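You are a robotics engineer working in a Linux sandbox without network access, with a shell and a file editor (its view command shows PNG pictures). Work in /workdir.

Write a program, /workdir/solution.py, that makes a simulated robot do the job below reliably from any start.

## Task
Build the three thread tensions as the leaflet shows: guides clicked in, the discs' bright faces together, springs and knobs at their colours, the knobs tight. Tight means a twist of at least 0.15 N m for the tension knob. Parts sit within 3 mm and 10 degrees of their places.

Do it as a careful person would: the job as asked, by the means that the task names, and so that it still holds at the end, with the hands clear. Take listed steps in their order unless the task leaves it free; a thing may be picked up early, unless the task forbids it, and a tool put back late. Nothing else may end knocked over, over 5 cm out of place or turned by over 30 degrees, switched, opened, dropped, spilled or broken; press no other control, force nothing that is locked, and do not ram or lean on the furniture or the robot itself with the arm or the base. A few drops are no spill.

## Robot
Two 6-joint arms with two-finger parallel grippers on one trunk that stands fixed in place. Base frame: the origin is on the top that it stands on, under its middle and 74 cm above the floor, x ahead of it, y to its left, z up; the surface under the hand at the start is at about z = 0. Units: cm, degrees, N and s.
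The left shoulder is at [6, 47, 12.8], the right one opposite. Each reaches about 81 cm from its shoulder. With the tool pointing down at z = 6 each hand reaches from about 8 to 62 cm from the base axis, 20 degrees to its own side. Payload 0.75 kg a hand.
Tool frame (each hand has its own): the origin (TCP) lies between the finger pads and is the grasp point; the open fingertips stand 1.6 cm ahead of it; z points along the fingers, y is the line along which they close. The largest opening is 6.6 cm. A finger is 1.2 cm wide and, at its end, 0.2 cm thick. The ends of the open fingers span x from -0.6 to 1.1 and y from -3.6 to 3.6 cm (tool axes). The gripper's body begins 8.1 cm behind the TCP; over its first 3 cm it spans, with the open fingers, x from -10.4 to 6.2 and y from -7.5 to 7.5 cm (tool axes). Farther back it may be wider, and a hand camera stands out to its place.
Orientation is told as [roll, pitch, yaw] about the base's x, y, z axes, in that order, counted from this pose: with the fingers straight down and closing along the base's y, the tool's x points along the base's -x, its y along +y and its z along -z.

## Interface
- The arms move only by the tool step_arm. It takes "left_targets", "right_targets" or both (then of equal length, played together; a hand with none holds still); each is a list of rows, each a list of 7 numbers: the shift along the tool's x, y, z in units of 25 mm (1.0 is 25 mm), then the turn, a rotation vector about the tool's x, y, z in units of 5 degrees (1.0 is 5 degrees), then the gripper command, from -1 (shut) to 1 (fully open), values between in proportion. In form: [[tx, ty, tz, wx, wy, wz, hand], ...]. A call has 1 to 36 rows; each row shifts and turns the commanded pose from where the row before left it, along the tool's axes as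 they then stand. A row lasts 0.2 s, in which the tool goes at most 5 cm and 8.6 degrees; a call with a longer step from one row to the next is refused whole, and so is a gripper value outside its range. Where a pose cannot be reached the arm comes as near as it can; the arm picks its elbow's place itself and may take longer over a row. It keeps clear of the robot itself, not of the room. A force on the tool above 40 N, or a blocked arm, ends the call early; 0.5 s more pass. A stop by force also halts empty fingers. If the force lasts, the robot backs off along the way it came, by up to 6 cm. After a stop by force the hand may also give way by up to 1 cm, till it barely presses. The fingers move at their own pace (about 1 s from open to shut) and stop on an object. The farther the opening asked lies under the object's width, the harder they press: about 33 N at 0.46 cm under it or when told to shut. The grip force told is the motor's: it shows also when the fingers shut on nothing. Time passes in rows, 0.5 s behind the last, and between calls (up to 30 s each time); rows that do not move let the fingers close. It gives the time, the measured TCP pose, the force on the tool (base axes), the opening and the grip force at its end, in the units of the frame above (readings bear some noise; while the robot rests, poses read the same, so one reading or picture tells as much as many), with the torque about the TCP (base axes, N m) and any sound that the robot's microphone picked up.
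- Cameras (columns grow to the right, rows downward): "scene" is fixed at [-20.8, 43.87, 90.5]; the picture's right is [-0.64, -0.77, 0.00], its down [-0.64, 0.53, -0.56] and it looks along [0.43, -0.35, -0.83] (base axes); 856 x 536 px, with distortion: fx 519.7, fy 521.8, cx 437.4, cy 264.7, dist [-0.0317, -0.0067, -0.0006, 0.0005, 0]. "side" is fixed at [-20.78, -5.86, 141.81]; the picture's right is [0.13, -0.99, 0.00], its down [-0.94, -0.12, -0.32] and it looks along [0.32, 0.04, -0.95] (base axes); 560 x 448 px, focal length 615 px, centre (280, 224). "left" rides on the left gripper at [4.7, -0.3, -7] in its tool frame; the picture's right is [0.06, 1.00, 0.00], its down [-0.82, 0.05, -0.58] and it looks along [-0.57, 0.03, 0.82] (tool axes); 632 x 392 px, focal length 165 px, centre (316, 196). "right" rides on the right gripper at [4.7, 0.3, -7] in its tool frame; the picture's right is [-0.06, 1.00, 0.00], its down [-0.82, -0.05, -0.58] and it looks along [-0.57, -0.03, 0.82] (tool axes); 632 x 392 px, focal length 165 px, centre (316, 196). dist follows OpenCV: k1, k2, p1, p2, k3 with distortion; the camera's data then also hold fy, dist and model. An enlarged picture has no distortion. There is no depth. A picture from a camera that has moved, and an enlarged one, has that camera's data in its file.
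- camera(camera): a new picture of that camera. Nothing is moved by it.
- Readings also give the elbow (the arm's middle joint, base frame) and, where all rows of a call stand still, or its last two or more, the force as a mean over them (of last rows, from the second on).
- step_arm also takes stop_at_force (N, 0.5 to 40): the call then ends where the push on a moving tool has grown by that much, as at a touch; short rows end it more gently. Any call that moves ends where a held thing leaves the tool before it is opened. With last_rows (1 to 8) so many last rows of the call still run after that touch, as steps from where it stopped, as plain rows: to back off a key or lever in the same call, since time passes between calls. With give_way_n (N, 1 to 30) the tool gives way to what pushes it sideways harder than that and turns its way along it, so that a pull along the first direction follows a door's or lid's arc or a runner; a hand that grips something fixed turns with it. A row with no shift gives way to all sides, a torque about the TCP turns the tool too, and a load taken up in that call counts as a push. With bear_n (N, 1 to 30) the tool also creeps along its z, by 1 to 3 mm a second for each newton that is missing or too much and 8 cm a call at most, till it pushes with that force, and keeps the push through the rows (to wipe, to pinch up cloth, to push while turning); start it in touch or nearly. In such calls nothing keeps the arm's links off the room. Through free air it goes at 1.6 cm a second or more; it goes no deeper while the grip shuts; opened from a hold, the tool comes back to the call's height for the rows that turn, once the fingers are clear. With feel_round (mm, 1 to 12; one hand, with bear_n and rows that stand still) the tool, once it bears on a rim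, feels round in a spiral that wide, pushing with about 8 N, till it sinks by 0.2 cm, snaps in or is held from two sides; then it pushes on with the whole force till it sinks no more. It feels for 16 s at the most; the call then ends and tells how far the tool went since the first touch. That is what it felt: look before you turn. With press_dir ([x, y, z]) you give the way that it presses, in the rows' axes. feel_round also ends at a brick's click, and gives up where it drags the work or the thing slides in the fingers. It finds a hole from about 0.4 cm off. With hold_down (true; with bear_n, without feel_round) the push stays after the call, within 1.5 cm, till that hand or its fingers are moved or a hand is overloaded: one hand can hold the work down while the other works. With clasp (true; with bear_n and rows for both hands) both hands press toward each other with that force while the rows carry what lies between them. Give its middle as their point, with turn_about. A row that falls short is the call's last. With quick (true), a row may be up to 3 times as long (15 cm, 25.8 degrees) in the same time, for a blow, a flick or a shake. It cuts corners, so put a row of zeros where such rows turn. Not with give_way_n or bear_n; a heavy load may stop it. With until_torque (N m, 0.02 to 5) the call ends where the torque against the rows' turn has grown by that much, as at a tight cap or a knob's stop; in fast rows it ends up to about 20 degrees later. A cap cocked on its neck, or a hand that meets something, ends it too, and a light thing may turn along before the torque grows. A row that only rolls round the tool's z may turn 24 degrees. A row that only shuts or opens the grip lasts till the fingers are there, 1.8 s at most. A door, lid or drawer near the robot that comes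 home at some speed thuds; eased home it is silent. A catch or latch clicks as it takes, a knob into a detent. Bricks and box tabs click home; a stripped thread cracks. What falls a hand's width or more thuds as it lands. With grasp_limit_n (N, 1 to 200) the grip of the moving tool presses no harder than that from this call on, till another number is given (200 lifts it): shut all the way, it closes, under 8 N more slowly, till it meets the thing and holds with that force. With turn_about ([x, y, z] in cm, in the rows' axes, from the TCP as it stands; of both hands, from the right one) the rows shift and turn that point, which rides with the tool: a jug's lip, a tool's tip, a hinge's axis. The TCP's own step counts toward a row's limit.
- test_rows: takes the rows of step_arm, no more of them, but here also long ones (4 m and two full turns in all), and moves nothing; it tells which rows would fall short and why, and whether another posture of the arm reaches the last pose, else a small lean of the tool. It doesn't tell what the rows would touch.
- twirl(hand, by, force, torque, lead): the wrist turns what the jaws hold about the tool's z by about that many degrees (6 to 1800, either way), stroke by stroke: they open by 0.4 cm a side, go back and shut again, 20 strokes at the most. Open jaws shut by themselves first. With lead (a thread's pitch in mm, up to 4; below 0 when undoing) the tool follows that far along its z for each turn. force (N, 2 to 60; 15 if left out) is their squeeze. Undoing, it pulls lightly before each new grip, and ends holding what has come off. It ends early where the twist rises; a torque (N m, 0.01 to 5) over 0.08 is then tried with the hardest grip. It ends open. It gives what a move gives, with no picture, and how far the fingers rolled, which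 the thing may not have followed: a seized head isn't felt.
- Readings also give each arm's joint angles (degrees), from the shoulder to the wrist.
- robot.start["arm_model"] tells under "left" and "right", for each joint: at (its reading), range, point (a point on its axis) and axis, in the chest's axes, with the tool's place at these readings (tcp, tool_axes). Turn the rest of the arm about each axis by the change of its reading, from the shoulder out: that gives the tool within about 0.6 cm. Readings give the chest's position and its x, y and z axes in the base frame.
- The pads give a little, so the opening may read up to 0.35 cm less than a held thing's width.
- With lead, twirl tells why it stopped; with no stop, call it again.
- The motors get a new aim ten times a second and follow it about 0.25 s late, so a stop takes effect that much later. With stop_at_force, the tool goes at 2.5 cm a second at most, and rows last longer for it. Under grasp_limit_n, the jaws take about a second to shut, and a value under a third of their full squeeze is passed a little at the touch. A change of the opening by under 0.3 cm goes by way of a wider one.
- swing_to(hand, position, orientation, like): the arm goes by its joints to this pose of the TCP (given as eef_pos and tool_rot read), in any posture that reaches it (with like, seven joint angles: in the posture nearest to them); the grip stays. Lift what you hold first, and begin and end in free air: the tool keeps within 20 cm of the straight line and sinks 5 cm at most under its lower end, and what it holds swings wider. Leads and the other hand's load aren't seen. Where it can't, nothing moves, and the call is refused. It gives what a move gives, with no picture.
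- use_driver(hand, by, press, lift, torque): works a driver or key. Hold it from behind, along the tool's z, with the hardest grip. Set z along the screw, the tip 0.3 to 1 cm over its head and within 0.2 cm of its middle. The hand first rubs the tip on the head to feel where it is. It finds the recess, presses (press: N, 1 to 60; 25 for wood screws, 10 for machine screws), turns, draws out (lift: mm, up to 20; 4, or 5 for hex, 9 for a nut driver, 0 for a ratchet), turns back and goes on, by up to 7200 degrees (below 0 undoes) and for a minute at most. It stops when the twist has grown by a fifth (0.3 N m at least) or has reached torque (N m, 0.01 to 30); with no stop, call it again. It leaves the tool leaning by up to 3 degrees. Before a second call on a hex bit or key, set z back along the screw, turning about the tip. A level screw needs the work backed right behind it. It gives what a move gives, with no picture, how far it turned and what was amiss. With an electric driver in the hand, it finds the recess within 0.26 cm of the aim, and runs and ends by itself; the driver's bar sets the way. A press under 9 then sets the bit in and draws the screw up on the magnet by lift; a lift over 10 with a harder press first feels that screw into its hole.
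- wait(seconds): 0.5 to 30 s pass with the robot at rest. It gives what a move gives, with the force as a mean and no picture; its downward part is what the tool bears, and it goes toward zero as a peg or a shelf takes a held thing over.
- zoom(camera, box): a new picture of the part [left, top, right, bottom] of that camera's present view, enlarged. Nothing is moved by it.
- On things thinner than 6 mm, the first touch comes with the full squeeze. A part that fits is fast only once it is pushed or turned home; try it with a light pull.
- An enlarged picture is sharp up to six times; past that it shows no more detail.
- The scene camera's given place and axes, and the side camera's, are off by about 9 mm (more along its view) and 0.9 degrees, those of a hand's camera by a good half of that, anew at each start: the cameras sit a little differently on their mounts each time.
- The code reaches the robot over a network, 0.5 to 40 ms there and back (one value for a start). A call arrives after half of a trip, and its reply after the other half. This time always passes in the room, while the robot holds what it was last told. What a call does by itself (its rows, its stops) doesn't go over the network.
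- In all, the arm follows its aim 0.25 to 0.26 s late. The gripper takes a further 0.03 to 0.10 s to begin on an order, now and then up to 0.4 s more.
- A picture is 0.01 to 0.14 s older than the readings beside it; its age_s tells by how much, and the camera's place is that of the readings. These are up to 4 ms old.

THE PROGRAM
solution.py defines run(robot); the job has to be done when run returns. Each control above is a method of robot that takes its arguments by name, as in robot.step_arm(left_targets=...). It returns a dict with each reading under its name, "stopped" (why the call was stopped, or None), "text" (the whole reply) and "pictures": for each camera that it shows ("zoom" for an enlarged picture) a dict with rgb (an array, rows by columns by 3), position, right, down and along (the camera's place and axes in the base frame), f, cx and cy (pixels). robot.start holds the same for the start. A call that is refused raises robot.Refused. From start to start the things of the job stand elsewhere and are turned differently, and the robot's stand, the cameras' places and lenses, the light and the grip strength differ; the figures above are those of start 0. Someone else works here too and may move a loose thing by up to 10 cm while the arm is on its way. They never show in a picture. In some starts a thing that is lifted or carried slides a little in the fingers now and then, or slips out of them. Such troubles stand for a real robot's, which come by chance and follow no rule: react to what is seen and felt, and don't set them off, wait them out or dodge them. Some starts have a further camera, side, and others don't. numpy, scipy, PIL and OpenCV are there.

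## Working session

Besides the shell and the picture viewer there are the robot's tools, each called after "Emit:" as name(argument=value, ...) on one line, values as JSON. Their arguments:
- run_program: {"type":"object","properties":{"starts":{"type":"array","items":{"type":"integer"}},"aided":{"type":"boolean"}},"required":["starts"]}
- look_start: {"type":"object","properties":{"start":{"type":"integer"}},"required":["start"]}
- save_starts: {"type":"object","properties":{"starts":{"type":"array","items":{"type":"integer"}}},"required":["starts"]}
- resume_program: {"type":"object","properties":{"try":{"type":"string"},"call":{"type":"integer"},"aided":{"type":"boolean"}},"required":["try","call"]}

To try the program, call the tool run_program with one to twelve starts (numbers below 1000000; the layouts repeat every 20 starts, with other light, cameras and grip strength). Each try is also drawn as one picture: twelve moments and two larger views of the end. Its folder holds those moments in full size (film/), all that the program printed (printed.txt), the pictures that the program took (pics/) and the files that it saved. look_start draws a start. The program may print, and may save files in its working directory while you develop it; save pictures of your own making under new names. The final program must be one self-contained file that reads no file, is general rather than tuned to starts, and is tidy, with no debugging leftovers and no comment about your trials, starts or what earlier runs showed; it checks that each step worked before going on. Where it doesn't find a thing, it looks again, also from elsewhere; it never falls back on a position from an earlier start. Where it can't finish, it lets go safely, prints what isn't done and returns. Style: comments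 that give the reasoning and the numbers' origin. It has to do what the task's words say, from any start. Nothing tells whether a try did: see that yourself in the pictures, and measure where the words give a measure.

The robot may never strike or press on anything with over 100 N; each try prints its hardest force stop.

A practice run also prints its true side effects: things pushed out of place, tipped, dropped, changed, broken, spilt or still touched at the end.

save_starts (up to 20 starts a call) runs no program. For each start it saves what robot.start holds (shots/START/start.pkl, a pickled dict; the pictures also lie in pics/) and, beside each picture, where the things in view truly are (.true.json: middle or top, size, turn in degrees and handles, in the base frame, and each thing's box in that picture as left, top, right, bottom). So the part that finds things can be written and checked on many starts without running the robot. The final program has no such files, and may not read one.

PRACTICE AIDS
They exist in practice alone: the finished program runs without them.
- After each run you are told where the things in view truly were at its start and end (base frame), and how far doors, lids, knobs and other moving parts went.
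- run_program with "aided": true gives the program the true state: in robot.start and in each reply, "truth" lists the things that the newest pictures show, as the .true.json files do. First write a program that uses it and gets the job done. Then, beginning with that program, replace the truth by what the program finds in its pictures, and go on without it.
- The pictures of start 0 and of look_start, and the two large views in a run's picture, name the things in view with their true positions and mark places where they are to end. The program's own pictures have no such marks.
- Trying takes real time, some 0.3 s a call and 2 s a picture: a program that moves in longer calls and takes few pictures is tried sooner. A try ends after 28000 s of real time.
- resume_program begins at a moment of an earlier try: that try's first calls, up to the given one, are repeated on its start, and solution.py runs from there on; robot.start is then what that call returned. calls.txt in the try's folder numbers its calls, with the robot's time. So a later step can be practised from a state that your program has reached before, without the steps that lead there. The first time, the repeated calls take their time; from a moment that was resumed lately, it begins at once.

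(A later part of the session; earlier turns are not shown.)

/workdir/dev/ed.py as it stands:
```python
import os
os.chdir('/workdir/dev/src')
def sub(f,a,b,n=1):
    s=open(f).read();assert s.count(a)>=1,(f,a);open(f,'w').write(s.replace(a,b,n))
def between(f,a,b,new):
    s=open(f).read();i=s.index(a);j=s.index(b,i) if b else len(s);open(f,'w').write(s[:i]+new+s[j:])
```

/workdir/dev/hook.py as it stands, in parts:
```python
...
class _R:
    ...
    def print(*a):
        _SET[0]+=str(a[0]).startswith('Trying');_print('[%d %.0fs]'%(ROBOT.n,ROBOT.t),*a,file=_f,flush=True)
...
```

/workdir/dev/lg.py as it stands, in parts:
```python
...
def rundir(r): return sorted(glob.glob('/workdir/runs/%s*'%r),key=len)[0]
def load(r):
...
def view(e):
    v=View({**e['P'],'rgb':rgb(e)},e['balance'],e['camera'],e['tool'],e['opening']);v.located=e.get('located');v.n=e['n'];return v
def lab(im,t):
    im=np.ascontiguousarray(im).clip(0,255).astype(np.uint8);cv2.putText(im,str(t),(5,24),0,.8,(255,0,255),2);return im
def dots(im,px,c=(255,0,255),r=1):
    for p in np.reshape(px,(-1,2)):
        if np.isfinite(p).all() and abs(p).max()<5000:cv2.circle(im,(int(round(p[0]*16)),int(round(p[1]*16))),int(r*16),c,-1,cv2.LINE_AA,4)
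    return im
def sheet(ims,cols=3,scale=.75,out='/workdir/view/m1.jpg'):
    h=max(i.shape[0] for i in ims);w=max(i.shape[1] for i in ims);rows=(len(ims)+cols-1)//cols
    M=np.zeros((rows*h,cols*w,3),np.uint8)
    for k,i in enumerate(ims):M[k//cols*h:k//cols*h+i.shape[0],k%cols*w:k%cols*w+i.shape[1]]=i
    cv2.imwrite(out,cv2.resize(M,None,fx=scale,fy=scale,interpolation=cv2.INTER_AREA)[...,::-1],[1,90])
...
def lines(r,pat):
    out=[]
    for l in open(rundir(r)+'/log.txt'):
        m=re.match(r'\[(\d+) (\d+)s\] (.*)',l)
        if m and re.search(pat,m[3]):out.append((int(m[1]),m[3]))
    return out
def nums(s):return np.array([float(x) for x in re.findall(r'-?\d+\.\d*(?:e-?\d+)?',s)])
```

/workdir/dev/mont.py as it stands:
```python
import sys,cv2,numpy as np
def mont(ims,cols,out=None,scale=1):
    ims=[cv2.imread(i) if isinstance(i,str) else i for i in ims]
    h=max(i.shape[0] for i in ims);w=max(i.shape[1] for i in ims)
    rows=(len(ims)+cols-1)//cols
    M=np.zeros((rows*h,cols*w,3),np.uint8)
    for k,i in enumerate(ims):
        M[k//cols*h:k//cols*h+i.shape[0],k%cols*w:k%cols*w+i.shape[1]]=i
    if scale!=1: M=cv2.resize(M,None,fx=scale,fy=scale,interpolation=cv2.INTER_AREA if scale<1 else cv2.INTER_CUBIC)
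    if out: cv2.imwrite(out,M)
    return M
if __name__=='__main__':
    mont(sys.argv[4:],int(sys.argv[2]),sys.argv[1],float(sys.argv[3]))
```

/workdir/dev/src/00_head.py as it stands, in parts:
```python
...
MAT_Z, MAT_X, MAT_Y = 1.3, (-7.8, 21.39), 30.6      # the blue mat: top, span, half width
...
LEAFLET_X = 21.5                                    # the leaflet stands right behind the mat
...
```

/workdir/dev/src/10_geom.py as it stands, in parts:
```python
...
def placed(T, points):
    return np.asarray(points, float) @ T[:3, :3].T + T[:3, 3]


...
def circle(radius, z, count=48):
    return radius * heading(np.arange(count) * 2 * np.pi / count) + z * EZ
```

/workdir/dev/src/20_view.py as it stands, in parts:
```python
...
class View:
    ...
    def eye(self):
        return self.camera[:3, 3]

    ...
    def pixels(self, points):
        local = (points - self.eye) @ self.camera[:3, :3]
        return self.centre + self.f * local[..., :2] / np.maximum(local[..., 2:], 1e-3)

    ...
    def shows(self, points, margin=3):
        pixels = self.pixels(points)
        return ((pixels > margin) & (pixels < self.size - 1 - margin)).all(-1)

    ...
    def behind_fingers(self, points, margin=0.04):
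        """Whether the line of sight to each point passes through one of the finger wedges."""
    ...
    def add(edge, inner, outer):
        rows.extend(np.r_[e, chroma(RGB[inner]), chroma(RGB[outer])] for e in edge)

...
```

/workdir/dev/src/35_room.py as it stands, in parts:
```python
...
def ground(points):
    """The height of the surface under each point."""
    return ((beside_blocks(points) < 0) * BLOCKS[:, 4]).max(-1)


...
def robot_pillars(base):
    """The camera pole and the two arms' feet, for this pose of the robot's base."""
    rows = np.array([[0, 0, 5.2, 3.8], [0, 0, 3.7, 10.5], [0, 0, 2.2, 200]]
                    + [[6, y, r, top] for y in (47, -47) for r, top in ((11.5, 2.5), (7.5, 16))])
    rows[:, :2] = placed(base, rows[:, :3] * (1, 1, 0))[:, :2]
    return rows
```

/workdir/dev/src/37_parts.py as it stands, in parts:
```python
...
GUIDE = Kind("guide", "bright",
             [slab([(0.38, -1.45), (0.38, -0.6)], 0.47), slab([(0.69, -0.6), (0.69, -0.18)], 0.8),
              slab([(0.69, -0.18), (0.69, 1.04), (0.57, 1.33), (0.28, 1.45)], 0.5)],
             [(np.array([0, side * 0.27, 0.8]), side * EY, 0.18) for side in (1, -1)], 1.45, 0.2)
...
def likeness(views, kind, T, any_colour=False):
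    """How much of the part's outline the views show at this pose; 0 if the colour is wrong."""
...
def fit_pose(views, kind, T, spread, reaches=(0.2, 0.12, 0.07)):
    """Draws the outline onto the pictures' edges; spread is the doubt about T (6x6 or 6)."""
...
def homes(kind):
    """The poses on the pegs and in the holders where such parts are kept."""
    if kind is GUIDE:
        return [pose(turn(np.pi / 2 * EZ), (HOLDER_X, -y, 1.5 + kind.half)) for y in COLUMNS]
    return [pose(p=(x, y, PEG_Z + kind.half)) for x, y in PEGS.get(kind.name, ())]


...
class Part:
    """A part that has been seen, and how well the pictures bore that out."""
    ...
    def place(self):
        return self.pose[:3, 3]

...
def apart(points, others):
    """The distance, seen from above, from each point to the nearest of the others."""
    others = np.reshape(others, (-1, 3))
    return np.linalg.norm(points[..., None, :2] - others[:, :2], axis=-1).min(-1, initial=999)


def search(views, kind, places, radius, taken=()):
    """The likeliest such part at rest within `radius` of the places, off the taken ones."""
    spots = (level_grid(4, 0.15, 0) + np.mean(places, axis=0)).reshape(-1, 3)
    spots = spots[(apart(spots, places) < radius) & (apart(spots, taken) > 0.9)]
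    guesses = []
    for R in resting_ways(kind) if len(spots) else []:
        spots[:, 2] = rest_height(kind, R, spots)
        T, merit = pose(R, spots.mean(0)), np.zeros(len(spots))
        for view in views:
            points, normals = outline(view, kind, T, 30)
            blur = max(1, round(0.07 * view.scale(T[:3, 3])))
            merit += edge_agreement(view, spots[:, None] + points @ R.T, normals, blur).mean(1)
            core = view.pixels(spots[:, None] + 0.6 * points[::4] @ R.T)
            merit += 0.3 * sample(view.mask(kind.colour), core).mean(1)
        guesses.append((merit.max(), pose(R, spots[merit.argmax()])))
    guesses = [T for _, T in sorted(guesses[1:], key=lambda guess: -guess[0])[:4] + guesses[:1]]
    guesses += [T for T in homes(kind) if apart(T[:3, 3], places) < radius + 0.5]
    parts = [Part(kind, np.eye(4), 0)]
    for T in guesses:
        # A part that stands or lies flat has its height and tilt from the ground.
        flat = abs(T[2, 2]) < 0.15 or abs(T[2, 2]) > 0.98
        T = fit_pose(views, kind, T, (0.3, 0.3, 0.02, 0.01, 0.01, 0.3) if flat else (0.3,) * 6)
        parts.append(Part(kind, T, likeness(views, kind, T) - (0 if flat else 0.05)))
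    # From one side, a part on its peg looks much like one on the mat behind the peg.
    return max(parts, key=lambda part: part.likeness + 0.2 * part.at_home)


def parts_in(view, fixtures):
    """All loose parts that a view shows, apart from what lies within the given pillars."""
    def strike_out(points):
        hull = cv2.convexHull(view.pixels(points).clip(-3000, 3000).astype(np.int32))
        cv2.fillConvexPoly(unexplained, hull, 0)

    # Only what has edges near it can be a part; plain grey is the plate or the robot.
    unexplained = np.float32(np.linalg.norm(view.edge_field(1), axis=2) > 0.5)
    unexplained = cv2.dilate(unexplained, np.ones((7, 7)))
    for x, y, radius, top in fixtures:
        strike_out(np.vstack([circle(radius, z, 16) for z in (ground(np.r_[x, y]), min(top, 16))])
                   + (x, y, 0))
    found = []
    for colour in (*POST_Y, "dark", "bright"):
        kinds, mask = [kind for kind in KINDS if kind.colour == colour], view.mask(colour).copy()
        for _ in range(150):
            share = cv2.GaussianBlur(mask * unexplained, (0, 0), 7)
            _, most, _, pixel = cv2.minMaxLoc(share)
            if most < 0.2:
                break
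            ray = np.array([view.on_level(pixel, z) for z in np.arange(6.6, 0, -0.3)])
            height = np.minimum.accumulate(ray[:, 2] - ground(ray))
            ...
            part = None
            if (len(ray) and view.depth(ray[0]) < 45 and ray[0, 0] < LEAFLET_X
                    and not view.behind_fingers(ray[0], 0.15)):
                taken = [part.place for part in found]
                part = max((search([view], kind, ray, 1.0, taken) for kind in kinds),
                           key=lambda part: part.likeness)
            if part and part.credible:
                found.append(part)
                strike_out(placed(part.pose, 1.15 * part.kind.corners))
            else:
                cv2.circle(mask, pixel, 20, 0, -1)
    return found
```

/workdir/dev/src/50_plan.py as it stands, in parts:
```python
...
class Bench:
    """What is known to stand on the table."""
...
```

```bash
cd /workdir; awk -F'[][ ]' '$2>=335' runs/013_start44/log.txt | cut -c1-220 | head -70; echo; head -c 5000 runs/013_start45/log.txt
```

```text
[340 664s] enter -0.6422132757447105 [ 0.01 -0.   -0.64 -0.19 -0.04 -0.17]
[341 667s] lowered 0.5588597545606548 [ 0.05 -0.04  0.56 -0.36 -0.3   0.05]
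[342 668s] lowered 0.5590783623774112 [ 0.06 -0.05  0.56 -0.44 -0.25  0.04]
[343 669s] lowered 0.5489827319952454 [ 0.06 -0.05  0.55 -0.45 -0.25  0.04]
[347 673s] hold [ 0.24 -0.02  0.76] [ 0.   -0.01 -0.01 -0.05  0.09  0.08] 0.775609566030252
[347 673s] slid [ 0.03 -0.02 -0.06 -0.09  1.04  0.05] 0.7745703503219759
[351 679s] enter -0.6859908402363875 [ 0.05  0.02 -0.69 -0.11 -0.18  0.07]
[352 681s] lowered 0.5939122345831613 [ 0.03 -0.03  0.59 -0.28 -0.09 -0.14]
[353 682s] lowered 0.582619520556448 [ 0.05 -0.08  0.58 -0.53 -0.29  0.15]
[354 683s] lowered 0.581750978762658 [ 0.05 -0.08  0.58 -0.45 -0.35 -0.13]
[358 688s] hold [ 0.24 -0.03  0.74] [ 0.   -0.01 -0.01 -0.05  0.13  0.07] 0.7769737270370508
[358 688s] slid [ 0.03 -0.02 -0.06 -0.16  1.27  0.04] 0.7862813288323931
[362 693s] enter -0.7001642209766068 [ 0.02 -0.08 -0.7  -0.07 -0.03 -0.19]
[363 695s] lowered 0.5882701826696879 [ 0.05 -0.06  0.59 -0.3  -0.38  0.13]
[364 696s] lowered 0.5886425288133168 [ 0.04 -0.07  0.59 -0.42 -0.2  -0.2 ]
[365 698s] lowered 0.5876042672714581 [ 0.04 -0.07  0.59 -0.47 -0.29  0.1 ]
[366 700s] Trying again: the dark seat does not go in.
[370 705s] hold [ 0.25 -0.04  0.74] [ 0.01 -0.   -0.02 -0.08  0.03  0.1 ] 0.8725502206305983
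[370 705s] slid [ 0.03 -0.02 -0.07 -0.15  1.16  0.04] 0.8968159881337726
[373 710s] set down [-0.04 -0.08  0.32 -0.31 -0.    0.04]
[379 724s] built? dark seat [ 0.    0.    0.    0.    0.    0.    0.    0.    0.    0.    0.    0.    0.    0.   -0.01  0.04]
[383 740s] plan dark seat [ 9.32 21.81  2.5 ] [0. 0. 1.] 0.8291897592096262 left [ 0.13 -0.11 -0.98] None
[386 766s] hover dark seat [ 0.02 -0.01 -0.    0.05  0.06 -0.02] 0.8655238795012085
[390 772s] at grip [ 0.08 -0.03 -0.05  0.03 -0.21 -0.26]
[391 773s] gripped 1.87 2.0 [ 0.08 -0.03 -0.06 -0.11 -0.22 -0.08]
[395 779s] hold [ 0.36 -0.    1.08] [ 0.01 -0.04 -0.   -0.   -0.4  -0.01] 0.8082975931886598
[395 779s] slid [-0.01 -0.03  0.04 -0.03 -1.76  0.02] 0.8301247419148844
[402 788s] enter -0.5392644057036762 [-0.01 -0.03 -0.54 -0.07 -0.1  -0.19]
[403 791s] lowered 0.22233543828606894 [-0.02 -0.03  0.22  0.04  0.05  0.04]
[407 797s] built? dark seat [0.   0.   0.   0.   0.   0.   0.   0.   0.   0.   0.   0.   0.25 0.23 0.7  0.7 ]
[407 797s] plan dark seat [ 9.32 21.81  2.5 ] [0. 0. 1.] 0.8291897592096262 left [ 0.31 -0.14 -0.94] None
[410 802s] hover dark seat [-0.13  0.07 -0.   -0.1   0.05 -1.  ] 0.0
[410 802s] Trying again: the dark seat does not lie as it did.
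[414 810s] built? dark seat [ 0.    0.    0.    0.    0.    0.    0.    0.    0.    0.    0.    0.   -0.01  0.    0.05  0.16]
[420 821s] Trying again: the dark seat is not where it was seen.
[424 828s] built? dark seat [0.   0.   0.   0.   0.   0.   0.   0.   0.   0.   0.   0.   0.   0.   0.03 0.12]
[424 828s] plan dark seat [ 9.32 21.81  2.5 ] [0. 0. 1.] 0.8291897592096262 left [ 0.12 -0.32 -0.94] None
[427 836s] hover dark seat [-0.13  0.18 -0.   -0.01  0.03  0.28] 0.0
[427 836s] Trying again: the dark seat does not lie as it did.
[431 844s] built? dark seat [ 0.    0.    0.    0.    0.    0.    0.    0.    0.    0.    0.   -0.05 -0.05 -0.03  0.04  0.15]
[437 856s] Trying again: the dark seat is not where it was seen.
[441 863s] built? dark seat [ 0.    0.    0.    0.    0.    0.    0.    0.    0.    0.    0.    0.    0.   -0.04  0.02  0.13]
[441 863s] plan dark seat [ 9.32 21.81  2.5 ] [0. 0. 1.] 0.8291897592096262 left [ 0.31 -0.14 -0.94] None
[444 870s] hover dark seat [-0.21  0.11 -0.01 -0.11  0.04  5.21] 0.0
[444 870s] Trying again: the dark seat does not lie as it did.
[448 878s] built? dark seat [ 0.    0.    0.    0.    0.    0.    0.    0.    0.    0.    0.    0.    0.   -0.   -0.    0.15]
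[454 889s] Trying again: the dark seat is not where it was seen.
[458 897s] built? dark seat [ 0.    0.    0.    0.    0.    0.    0.    0.    0.    0.    0.    0.   -0.06  0.01  0.04  0.16]
[458 897s] plan dark seat [ 9.32 21.81  2.5 ] [0. 0. 1.] 0.8291897592096262 left [ 0.12 -0.32 -0.94] None
[461 904s] hover dark seat [-0.2   0.11 -0.    0.04 -0.05 -0.73] 0.0
[461 904s] Trying again: the dark seat does not lie as it did.
[465 913s] built? dark seat [ 0.    0.    0.    0.    0.    0.    0.    0.    0.    0.    0.    0.   -0.06 -0.02  0.02  0.14]
[471 924s] Trying again: the dark seat is not where it was seen.
[474 934s] Not done: the dark seat of the green tension.
[474 934s] Not done: the dark seat of the red tension.
[474 934s] Not done: the yellow spring of the yellow tension.
[474 934s] Not done: the green spring of the green tension.
[474 934s] Not done: the red spring of the red tension.
[474 934s] Not done: the yellow knob of the yellow tension.
[474 934s] Not done: the green knob of the green tension.
[474 934s] Not done: the red knob of the red tension.
[474 934s] real time 1289 cpu 124

[39 139s] [('green knob', [2.3, -16.0, 2.4], 0.91), ('red knob', [2.3, -21.8, 2.4], 0.92), ('bright guide', [-12.8, -16.5, 1.4], 0.54), ('bright guide', [-7.8, -20.5, 2.7], 0.51), ('yellow knob', [3.7, -34.5, 1.1], 0.89), ('yellow spring', [9.3, -21.8, 2.9], 0.88), ('green spring', [9.3, -27.6, 2.8], 0.73), ('red spring', [9.3, -16.0, 2.8], 0.84), ('dark disc', [2.9, 16.0, 2.3], 0.88), ('dark disc', [2.9, 21.8, 2.3], 0.86), ('dark disc', [3.0, 27.6, 2.2], 0.88), ('bright disc', [-3.6, 16.0, 2.2], 0.86), ('bright disc', [-3.6, 27.6, 2.2], 0.86), ('bright disc', [-3.6, 21.8, 2.2], 0.87), ('dark seat', [9.4, 16.0, 2.5], 0.85), ('dark seat', [9.4, 21.8, 2.5], 0.86), ('dark seat',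 [9.4, 27.6, 2.5], 0.89)]
[57 218s] plan bright guide [-12.83 -16.57   1.46] [-0. -0.  1.] 0.534741491991483 right [-0.05 -0.17 -0.98] None
[60 226s] hover bright guide [ 0.01  0.04 -0.    0.21 -0.14  3.26] 0.7559961619700838
[62 229s] at grip [ 0.03 -0.05 -0.05 -0.26  0.09 -0.19]
[63 230s] gripped 0.47 0.5 [-0.04 -0.02 -0.09 -0.1   0.25 -0.43]
[67 239s] hold [ 0.15 -0.    1.7 ] [-0.02 -0.01 -0.01  0.05  0.7   0.2 ] 0.685256631238124
[67 239s] slid [-0.04 -0.01  0.03 -0.26  1.73  0.25] 0.6739425986286144
[74 248s] enter -0.4818718450220363 [-0.05  0.03 -0.48  0.27  0.01 -0.1 ]
[75 251s] pressed 0.007008072294885537 True
[80 258s] built? bright guide [0.32 0.41 0.51 0.7  0.7 ]
[86 273s] plan bright guide [ -8.   -20.59   2.76] [ 0.   -0.01  1.  ] 0.5578380885183134 right [-0.17 -0.03 -0.98] None
[89 281s] hover bright guide [ 0.07 -0.   -0.   -0.21 -0.2   1.31] 0.717634408940615
[91 284s] at grip [-0.05  0.06 -0.04  0.02  0.3   0.11]
[92 285s] gripped 0.47 0.5 [ 0.03  0.08 -0.08  0.12  0.02  0.12]
[96 294s] hold [ 0.23 -0.    1.72] [-0.05 -0.01  0.01  0.1  -0.83  0.25] 0.6660130328535208
[96 294s] slid [-0.27 -0.01  0.37 -0.15 -1.65  0.19] 0.6596685063907103
[103 303s] enter -0.2081695292604797 [ 0.09  0.04 -0.21  0.21 -0.2  -0.05]
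[104 305s] pressed -0.012470382966340843 True
[109 313s] built? bright guide [0.23 0.27 0.57 0.72 0.71]
[115 324s] Trying again: the bright guide is not where it was seen.
[119 331s] built? bright guide [0.12 0.12 0.05 0.09 0.09]
[128 362s] Trying again: the bright guide is not where it was seen.
[132 367s] built? bright guide [0.07 0.11 0.15 0.15 0.14]
[144 437s] Trying again: the bright guide is not where it was seen.
[148 442s] built? bright guide [0.05 0.1  0.14 0.15 0.13]
[157 473s] Trying again: the bright guide is not where it was seen.
[161 478s] built? bright guide [0.1  0.11 0.11 0.07 0.05]
[170 521s] Trying again: the bright guide is not where it was seen.
[174 526s] built? bright guide [-0.03 -0.04  0.08  0.08  0.24]
[180 535s] Trying again: the bright guide is not where it was seen.
[184 541s] built? bright guide [0.01 0.03 0.16 0.21 0.19]
[190 551s] Trying again: the bright guide is not where it was seen.
[194 557s] built? bright guide [-0.03 -0.03 -0.01  0.09  0.25]
[202 588s] Trying again: the bright guide is not where it was seen.
[206 598s] Not done: the bright guide of the red tension.
[206 598s] Not done: the bright disc of the yellow tension.
[206 598s] Not done: the bright disc of the green tension.
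[206 598s] Not done: the bright disc of the red tension.
[206 598s] Not done: the dark disc of the yellow tension.
[206 598s] Not done: the dark disc of the green tension.
[206 598s] Not done: the dark disc of the red tension.
[206 598s] Not done: the dark seat of the yellow tension.
[206 598s] Not done: the dark seat of the green tension.
[206 598s] Not done: the dark seat of the red tension.
[206 598s] Not done: the yellow spring of the yellow tension.
[206 598s] Not done: the green spring of the green tension.
[206 598s] Not done: the red spring of the red tension.
[206 598s] Not done: the yellow knob of the yellow tension.
[206 598s] Not done: the green knob of the green tension.
[206 598s] Not done: the red knob of the red tension.
[206 598s] real time 946 cpu 215
```

```bash
cd /workdir; awk -F'[][ ]' '$2>=305 && $2<342' runs/013_start44/log.txt | cut -c1-220 | head -70; python3 dev/lg.py 013_start44 4 0.6 316-346 370-379
```

```text
[309 614s] built? dark disc [0.   0.   0.   0.   0.   0.   0.   0.   0.   0.   0.   0.   0.   0.16 0.52 0.63 0.75 0.79]
[309 614s] plan dark seat [ 9.23 16.05  2.15] [-0.03  0.06  1.  ] 0.8035372261709978 left [ 0.11 -0.21 -0.97] None
[313 629s] hover dark seat [ 0.25 -0.22  0.01 -0.01  0.02 10.  ] 0.8259004755103088
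[315 632s] at grip [ 0.01  0.01 -0.04  0.03 -0.08  0.1 ]
[316 633s] gripped 1.84 2.0 [-0.09  0.14 -0.09  0.44  0.22  0.09]
[320 638s] hold [ 0.09 -0.    1.1 ] [-0.02  0.02 -0.05 -0.09 -0.89  0.09] 0.676457110156814
[320 638s] slid [ 0.14 -0.02 -0.33 -0.2   1.09  0.09] 0.818446557576738
[323 643s] enter -0.5740939218380827 [ 0.01 -0.02 -0.57 -0.27  0.04 -0.01]
[324 645s] lowered 0.5478085985647647 [ 0.05 -0.04  0.55 -0.49 -0.04  0.2 ]
[325 646s] lowered 0.5474472853766867 [ 0.06 -0.06  0.55 -0.42 -0.12 -0.08]
[326 648s] lowered 0.5370067096610578 [ 0.06 -0.07  0.54 -0.57 -0.25  0.12]
[330 652s] hold [ 0.23 -0.02  0.77] [ 0.01 -0.   -0.01 -0.03  0.12  0.05] 0.7522572666535002
[330 652s] slid [ 0.01 -0.01 -0.02 -0.11  0.17  0.06] 0.7525492809904468
[340 664s] enter -0.6422132757447105 [ 0.01 -0.   -0.64 -0.19 -0.04 -0.17]
[341 667s] lowered 0.5588597545606548 [ 0.05 -0.04  0.56 -0.36 -0.3   0.05]
```

View /workdir/view/m1.jpg

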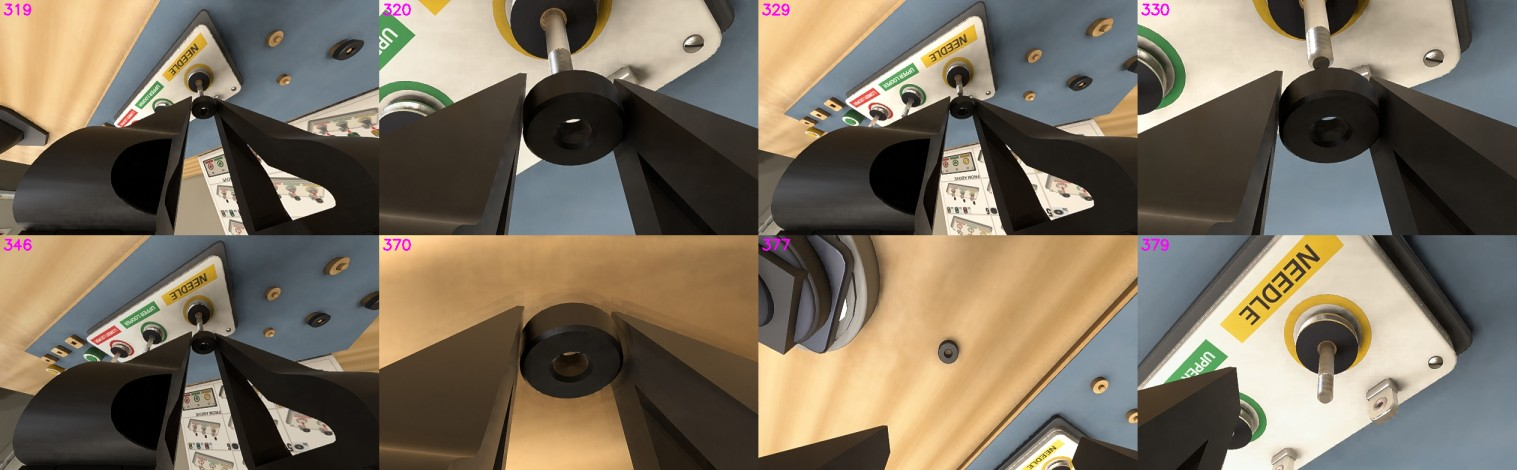

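```bash
cd /workdir; cat > /tmp/a.py <<'E'
import sys;sys.path.insert(0,'/workdir/dev')
from lg import *
r=sys.argv[1]
S=pickle.load(open(rundir(r)+'/start.pkl','rb'))
L=load(r)
B=[e['base'] for e in L.values() if 'base' in e and e['side']=='right'][-1]
T=S['truth'];print(type(T), T[0] if isinstance(T,list) else list(T)[:3])
def show(T):
    for t in T:
        if any(w in t['name'] for w in sys.argv[2:]):print(t['name'],placed(B,t.get('middle',t.get('top'))),{k:v for k,v in t.items() if k in('turn','size','tilt')})
show(T)
E
python3 /tmp/a.py 013_start45 guide; python3 dev/lg.py 013_start45 4 0.6 36-57 110-128
```

```text
<class 'list'> {'name': 'tension disc', 'centre': [16.5, 6.5, 2.3], 'size': [2.6, 2.6, 0.3], 'yaw': -90.0, 'tilt': 0, 'foot_top_z': [2.1, 2.4]}Traceback (most recent call last):
  File "/tmp/a.py", line 11, in <module>
    show(T)
    ~~~~^^^
  File "/tmp/a.py", line 10, in show
    if any(w in t['name'] for w in sys.argv[2:]):print(t['name'],placed(B,t.get('middle',t.get('top'))),{k:v for k,v in t.items() if k in('turn','size','tilt')})
                                                                 ~~~~~~^^^^^^^^^^^^^^^^^^^^^^^^^^^^^^^^
  File "<string>", line 106, in placed
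ValueError: matmul: Input operand 0 does not have enough dimensions (has 0, gufunc core with signature (n?,k),(k,m?)->(n?,m?) requires 1)
```

View /workdir/view/m1.jpg

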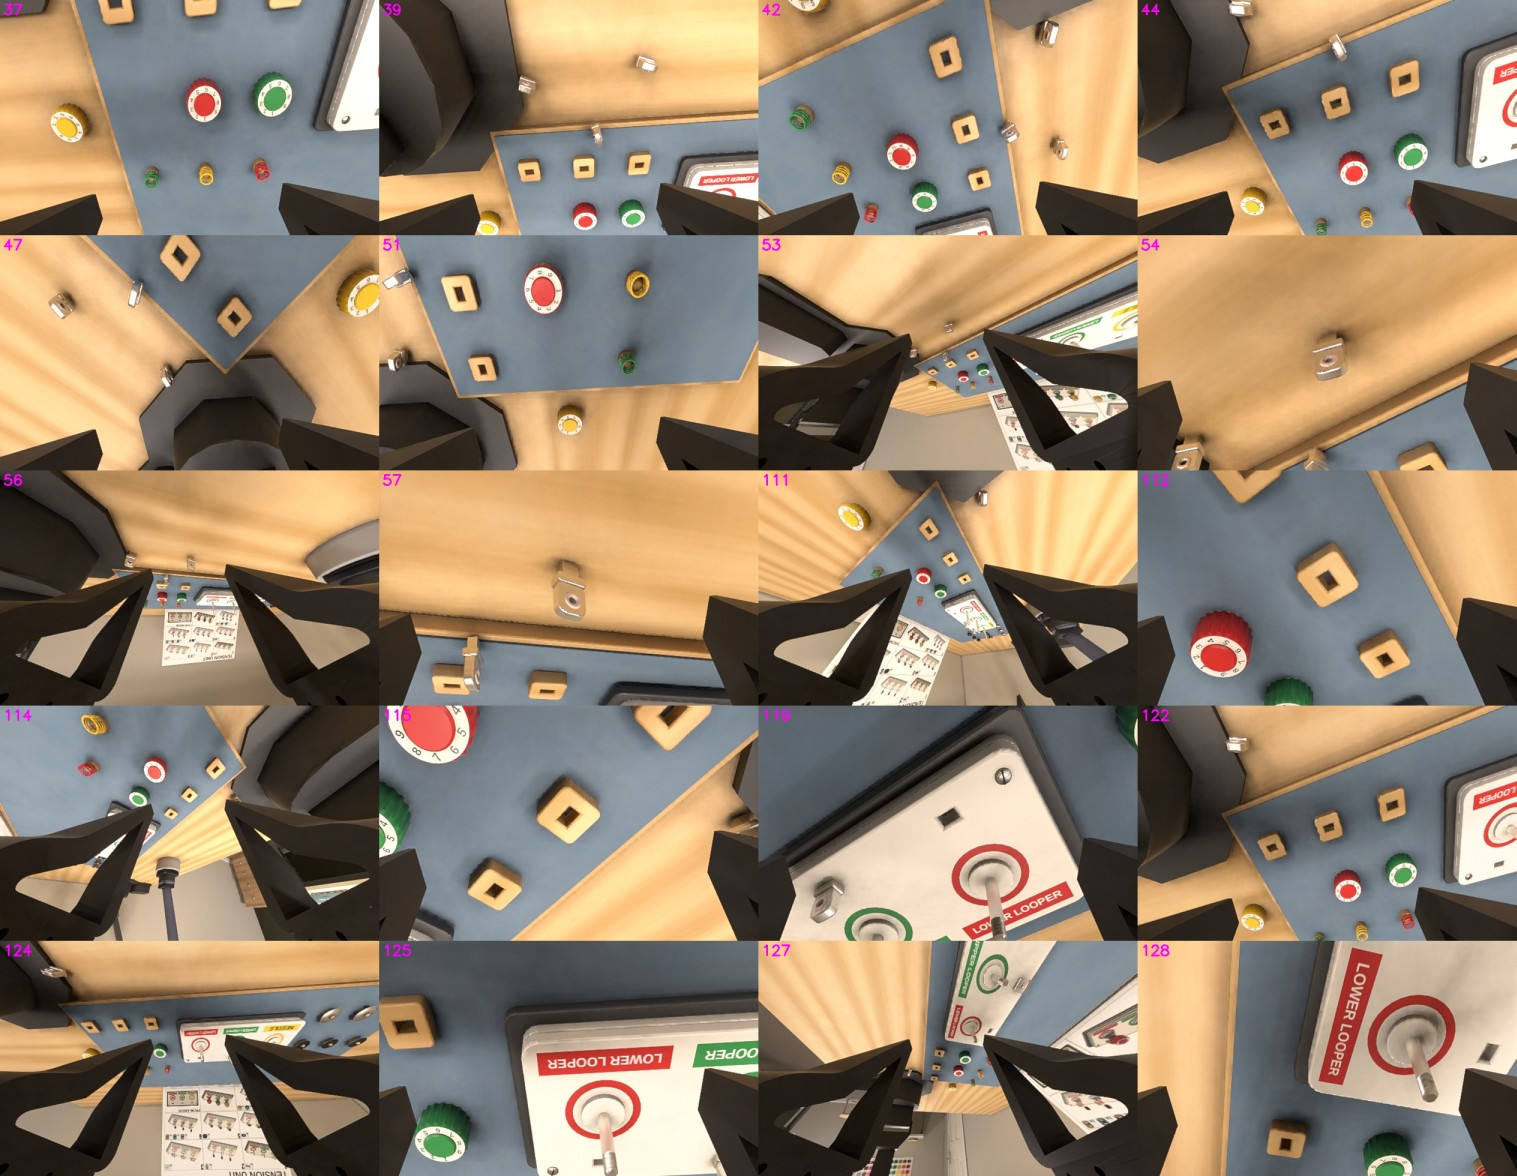

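```bash
cd /workdir; cat > dev/tr.py <<'E'
import sys;sys.path.insert(0,'/workdir/dev')
from lg import *
r=sys.argv[1]
S=pickle.load(open(rundir(r)+'/start.pkl','rb'))
L=load(r)
B=[e['base'] for e in L.values() if 'base' in e and e['side']=='right'][-1]
seen=set()
def show(T,n):
    for t in T:
        key=(t['name'],tuple(np.round(np.array(t['centre'])/.5)))
        if any(w in t['name'] for w in sys.argv[2:]) and key not in seen:
            seen.add(key);print(n,t['name'],t['centre'],placed(B,t['centre']),t['yaw'],t['tilt'])
show(S['truth'],0)
for n,e in L.items():show(e['r'].get('truth',[]),n)
E
python3 dev/tr.py 013_start45 guide; cat > /tmp/b.py <<'E'
import sys;sys.path.insert(0,'/workdir/dev')
from lg import *
L=load('013_start45');ims=[]
for n in (39,47,51,122):
    v=view(L[n]);B=L[n]['base'];im=lab(v.rgb,n)
    for r,z,c in((11.5,0,(255,0,255)),(10,0,(0,255,255)),(7.5,2.5,(0,255,0))):
        dots(im,v.pixels(placed(B,circle(r,z,90)+(6,-47,0))),c)
    ims.append(im)
sheet(ims,2,1)
E
python3 /tmp/b.py
```

```text
0 thread guide [7.3, -26.1, 1.5] [-13.68 -16.52   1.66] -107.0 0
0 thread guide [12.2, -30.1, 2.8] [ -8.76 -20.48   2.97] -164.0 0
64 thread guide [7.3, -26.2, 4.6] [-13.69 -16.62   4.76] -105.0 1
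65 thread guide [24.1, -2.6, 6.9] [2.96 7.09 7.1 ] -90.0 0
68 thread guide [24.0, -2.7, 5.5] [2.86 6.99 5.7 ] -90.0 0
71 thread guide [24.1, -2.4, 5.8] [2.96 7.29 6.  ] -90.0 1
74 thread guide [24.0, -2.5, 4.9] [2.86 7.19 5.1 ] -90.0 1
75 thread guide [24.0, -2.5, 4.5] [2.86 7.19 4.7 ] -90.0 0
93 thread guide [12.3, -30.0, 5.8] [ -8.67 -20.38   5.97] -163.0 1
94 thread guide [24.0, -9.7, 6.7] [ 2.9  -0.01  6.9 ] -90.0 0
97 thread guide [24.0, -9.5, 5.7] [2.9  0.19 5.9 ] -89.0 1
103 thread guide [24.1, -9.5, 5.2] [3.   0.19 5.4 ] -90.0 1
104 thread guide [24.0, -9.5, 4.5] [2.91 0.19 4.7 ] -90.0 0
```

View /workdir/view/m1.jpg

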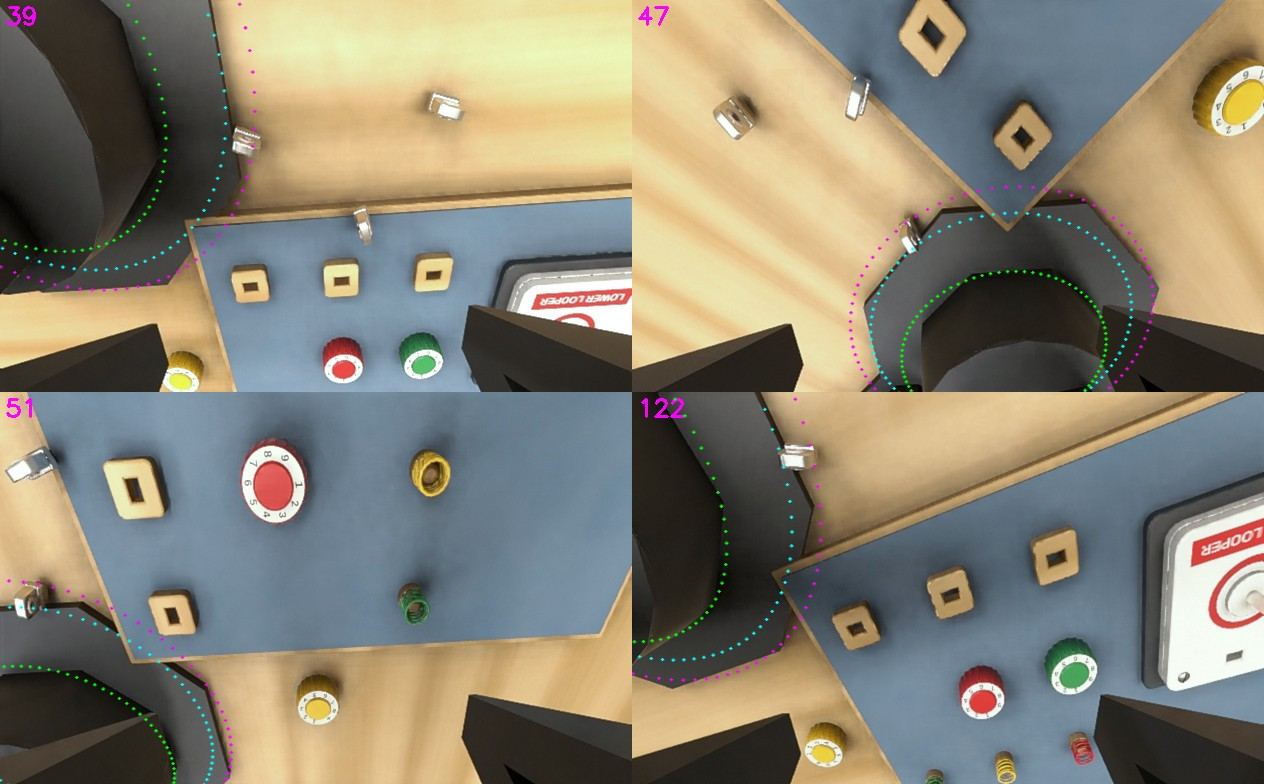

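```bash
cd /workdir; cp -r dev/src dev/src_013; cat > /tmp/e.py <<'E'
import sys;sys.path.insert(0,'/workdir/dev')
from ed import *
sub('35_room.py','((11.5, 2.5), (7.5, 16))','((11.5, 0.8), (7.5, 16))')
between('37_parts.py','    guesses = [T for _, T in sorted(guesses[1:]','def parts_in','''    guesses = [T for _, T in sorted(guesses[1:], key=lambda guess: -guess[0])[:4] + guesses[:1]]
    kept = [T for T in homes(kind)
            if apart(T[:3, 3], places) < radius + 0.5 and apart(T[:3, 3], taken) > 0.9]
    best, found = 0, Part(kind, np.eye(4), 0)
    for count, T in enumerate(kept + guesses):
        # A part that stands or lies flat has its height and tilt from the ground.
        flat = abs(T[2, 2]) < 0.15 or abs(T[2, 2]) > 0.98
        T = fit_pose(views, kind, T, (0.3, 0.3, 0.02, 0.01, 0.01, 0.3) if flat else (0.3,) * 6)
        part = Part(kind, T, likeness(views, kind, T) - (0 if flat else 0.05))
        # From one side, a part on its peg looks much like one on the mat behind the peg.
        merit = part.likeness + 0.2 * (count < len(kept) and part.at_home)
        if merit > best:
            best, found = merit, part
    return found


''')
sub('37_parts.py','''    for x, y, radius, top in fixtures:
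        strike_out(np.vstack([circle(radius, z, 16) for z in (ground(np.r_[x, y]), min(top, 16))])
                   + (x, y, 0))
''','''    for x, y, radius, top in fixtures:
        if top > MAT_Z:
            heights = ground(np.r_[x, y]), min(top, 16)
            strike_out(np.vstack([circle(radius, z, 16) for z in heights]) + (x, y, 0))
''')
sub('37_parts.py','''                strike_out(placed(part.pose, 1.15 * part.kind.corners))
            else:
                cv2.circle(mask, pixel, 20, 0, -1)
''','''                strike_out(placed(part.pose, 1.15 * part.kind.corners))
            cv2.circle(mask, pixel, 20, 0, -1)
''')
E
python3 /tmp/e.py; cat > dev/t_surv.py <<'E'
from lg import *
from multiprocessing import Pool
import time
def f(r):
    L=load(r);out=['== '+r]
    plans=lines(r,'^plan bright guide');true=[(n,nums(l)[:3]) for n,l in plans]
    last=max([n for n,_ in plans]+[0]) if len(plans)>2 else 210
    for n,e in L.items():
        if n<=last and e['name']=='zoom' and abs(e['P']['f']/165-2.5)<.2:
            v=view(e);b=Bench();b.robot=robot_pillars(e['base']);t=time.process_time()
            P=parts_in(v,[*b.robot,*b.fixtures])
            row='%d (%.0fs) n=%d '%(n,time.process_time()-t,len(P))
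            for p in P:
                if p.kind is GUIDE and v.shows(p.place,20) and p.place[0]<LEAFLET_X:
                    ok=any(apart(p.place,q)<1.3 for m,q in true)
                    row+=' %s%.2f'%('T' if ok else 'F',p.likeness)+('' if ok else '(%.1f %.1f %s%s)'%(*p.place[:2],'u' if p.upright else 'l','P'*int(p.on_plate)))
                elif p.kind is not GUIDE and p.kind.name!='knob' and not p.at_home and v.shows(p.place,20):row+=' [%s %s %.2f]'%(p.kind,p.place.round(1),p.likeness)
            for m,q in true:
                if m>n and v.shows(q,30) and not v.behind_fingers(q,.6) and apart(q,[p.place for p in P if p.kind is GUIDE])>1.3:row+=' MISS(%.1f %.1f)'%tuple(q[:2])
            out.append(row)
    return '\n'.join(out)
cv2.setNumThreads(1)
for o in Pool(6).map(f,sys.argv[1:]):print(o)
E
nproc; cd dev; OMP_NUM_THREADS=1 python3 t_surv.py 013_start{11,33,40,42,44,45,46,49,56,58,59,63}
```

```text
2
== 013_start11
22 (8s) n=10  [bright disc [-2.5 11.8  4.6] 0.61]
24 (8s) n=8  [bright disc [-0.1  6.8  4.1] 0.70] [bright disc [-0.8  7.6  4.8] 0.66]
37 (6s) n=7  F0.56(-1.8 -11.8 lP)
39 (8s) n=9  T0.76 T0.52 T0.55 [bright disc [-1.  -7.6  4.7] 0.68] [bright disc [-4.6 -6.7  4.7] 0.61]
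124 (21s) n=12  [dark seat [  4.2 -10.9   5. ] 0.62] F0.70(3.7 -0.3 uP) F0.54(3.7 6.5 uP) [bright disc [ 24.  -18.2   0.7] 0.67] [bright disc [-0.2 -0.   4.1] 0.64] T0.65
== 013_start33
22 (7s) n=10  F0.56(-2.2 11.8 lP)
24 (8s) n=7  [bright disc [-0.2  6.9  4.1] 0.68]
37 (6s) n=6 
39 (8s) n=9  T0.65 T0.57 F0.39(-4.4 -29.7 l) [bright disc [-1.  -7.6  4.7] 0.71] [bright disc [-3.6 -5.9  4.7] 0.62] MISS(-5.9 -29.5)
== 013_start40
22 (7s) n=10  F0.57(-1.8 11.7 lP)
24 (7s) n=6 
36 (6s) n=8  F0.54(-2.0 -11.8 lP) T0.67 MISS(8.9 -10.9)
38 (7s) n=9  T0.55 [bright disc [-0.9 -7.2  4.6] 0.66] T0.43 T0.51 [bright disc [-4.6 -6.6  4.7] 0.62] F0.48(-15.5 -10.1 u)
76 (9s) n=9  [bright disc [23.8  3.   0.8] 0.61] [bright disc [24.   6.9  0.7] 0.72] T0.48 [bright disc [23.7 -4.6  0.8] 0.61]
== 013_start42
22 (7s) n=10  F0.57(-2.3 11.6 lP)
24 (5s) n=6 
36 (6s) n=7  F0.55(-1.9 -11.8 lP)
38 (7s) n=9  [bright disc [-4.5 -6.8  4.6] 0.61] [bright disc [-0.2 -7.   4.1] 0.69] T0.65 T0.47 [bright disc [ -4.4 -21.8   2.5] 0.68] [bright disc [-0.8 -7.7  4.8] 0.65] MISS(-4.2 -16.0)
40 (5s) n=9  T0.47 T0.49 F0.48(-4.9 -22.6 u)
== 013_start44
22 (7s) n=10  [dark seat [ 9.5 15.9  1.7] 0.85] F0.55(-1.7 11.6 lP)
24 (6s) n=6  [bright disc [-0.2  6.9  4.1] 0.72]
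37 (7s) n=7  F0.58(-1.9 -11.8 lP)
39 (7s) n=9  [bright disc [-4.6 -6.5  4.7] 0.62] T0.62 T0.47 T0.39 [bright disc [-0.6 -6.9  4.1] 0.64] [bright disc [-3.6 -5.9  4.7] 0.62]
125 (6s) n=2  T0.62
== 013_start45
22 (6s) n=10  [bright disc [-2.1 11.8  4.7] 0.62]
24 (8s) n=9  [bright disc [0.2 7.  4.1] 0.72] [bright disc [-0.6  7.6  4.7] 0.62]
37 (6s) n=8  F0.57(-2.0 -11.8 lP)
39 (8s) n=8  F0.56(-3.4 -6.0 lP) T0.53 F0.67(-12.0 -26.5 u) T0.50 F0.34(-16.5 -27.7 u)
42 (6s) n=12  T0.40 F0.58(-12.0 -26.5 u) T0.43 F0.55(-4.4 -11.6 uP)
44 (13s) n=7  T0.62
47 (5s) n=4  T0.57 F0.45(-12.0 -26.5 u) T0.57
51 (6s) n=7  T0.59 F0.50(-12.1 -26.5 u)
122 (14s) n=9  F0.60(-11.9 -26.5 u) [bright disc [-0.5 -7.7  4.7] 0.72] F0.56(-3.4 -8.6 lP)
134 (15s) n=10  [bright disc [-0.5 -0.7  4.7] 0.61] [bright disc [ 0.4 -7.   4.1] 0.63] [bright disc [0.1 0.1 4.1] 0.69]
136 (16s) n=6  [bright disc [0.2 0.2 4.1] 0.63] [bright disc [ 0.2 -6.8  4.1] 0.67]
138 (8s) n=7  [bright disc [ 0.4 -7.1  4.1] 0.60] F0.64(0.7 -11.1 uP)
151 (11s) n=10  [bright disc [23.6 -7.6  0.7] 0.66] F0.64(-3.8 0.3 uP) [bright disc [-0.1 -0.7  4.8] 0.70] [bright disc [-0.1 -7.5  4.8] 0.68] [bright disc [ 0.1 -6.6  4.1] 0.60]
164 (20s) n=9  F0.53(-3.3 9.0 lP) F0.55(-3.3 5.5 lP) [bright disc [-0.6 -6.5  4.7] 0.67] [bright disc [-0.  -7.4  4.1] 0.63] [bright disc [0.2 0.2 4.1] 0.65] [bright disc [0.2 7.  4.1] 0.72] [bright disc [ 4.4 -4.8  4.9] 0.71]
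196 (16s) n=11  [yellow spring [-3.3  4.7  4.7] 0.60] [green spring [-3.3 -1.9  4.7] 0.61] F0.54(-3.3 9.0 lP) [bright disc [-0.1 -0.2  4.1] 0.69] [bright disc [0.1 6.8 4.1] 0.70]
== 013_start46
22 (7s) n=10  F0.55(-1.8 11.7 lP)
24 (8s) n=8  [bright disc [-0.1  6.9  4.1] 0.72]
37 (6s) n=9  F0.54(-2.0 -11.8 lP) T0.74 T0.46
39 (8s) n=5  T0.43 [bright disc [-0.2 -6.9  4.1] 0.67] [bright disc [-4.6 -6.6  4.7] 0.61] MISS(-0.1 -30.1) MISS(-4.2 -16.0)
41 (6s) n=9  T0.70 T0.41 T0.48
== 013_start49
22 (6s) n=10  F0.55(-1.7 11.7 lP)
24 (7s) n=6 
36 (7s) n=7 
38 (7s) n=7  T0.52 T0.49 T0.55
== 013_start56
22 (7s) n=10  [bright disc [-2.1 11.8  4.7] 0.61]
24 (7s) n=8  [bright disc [-4.5  6.5  4.7] 0.60] [bright disc [-0.3  6.9  4.1] 0.69]
36 (6s) n=7  F0.54(-1.8 -11.5 lP)
38 (7s) n=8  T0.54 [bright disc [-0.6 -7.6  4.7] 0.65] T0.61 T0.45 [bright disc [ 0.1 -6.9  4.1] 0.70]
== 013_start58
22 (7s) n=10  [bright disc [-2.1 11.7  4.6] 0.62]
24 (5s) n=6 
37 (7s) n=6 
39 (7s) n=5  T0.77 T0.66 T0.43
94 (3s) n=5  T0.62 T0.56
151 (7s) n=4  [bright disc [-0.9 -7.6  4.7] 0.69] T0.58 F0.49(-21.4 7.4 u)
== 013_start59
22 (8s) n=10  F0.57(-1.8 11.8 lP)
24 (9s) n=7  [bright disc [-0.2  6.9  4.1] 0.71]
36 (6s) n=8  F0.56(-2.0 -11.8 lP) [bright disc [  0.5 -11.2   4.5] 0.61]
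38 (7s) n=9  T0.48 T0.68 [bright disc [-0.5 -7.3  4.7] 0.66] T0.36
== 013_start63
22 (6s) n=10  [bright disc [-2.2 11.7  4.7] 0.61]
24 (6s) n=8  [bright disc [-1.   7.2  4.6] 0.69]
37 (6s) n=7  F0.54(-2.3 -11.8 lP)
39 (6s) n=8  T0.69 T0.46 [bright disc [-1.  -7.3  4.7] 0.70] T0.56 [bright disc [-4.5 -6.7  4.7] 0.61]
```

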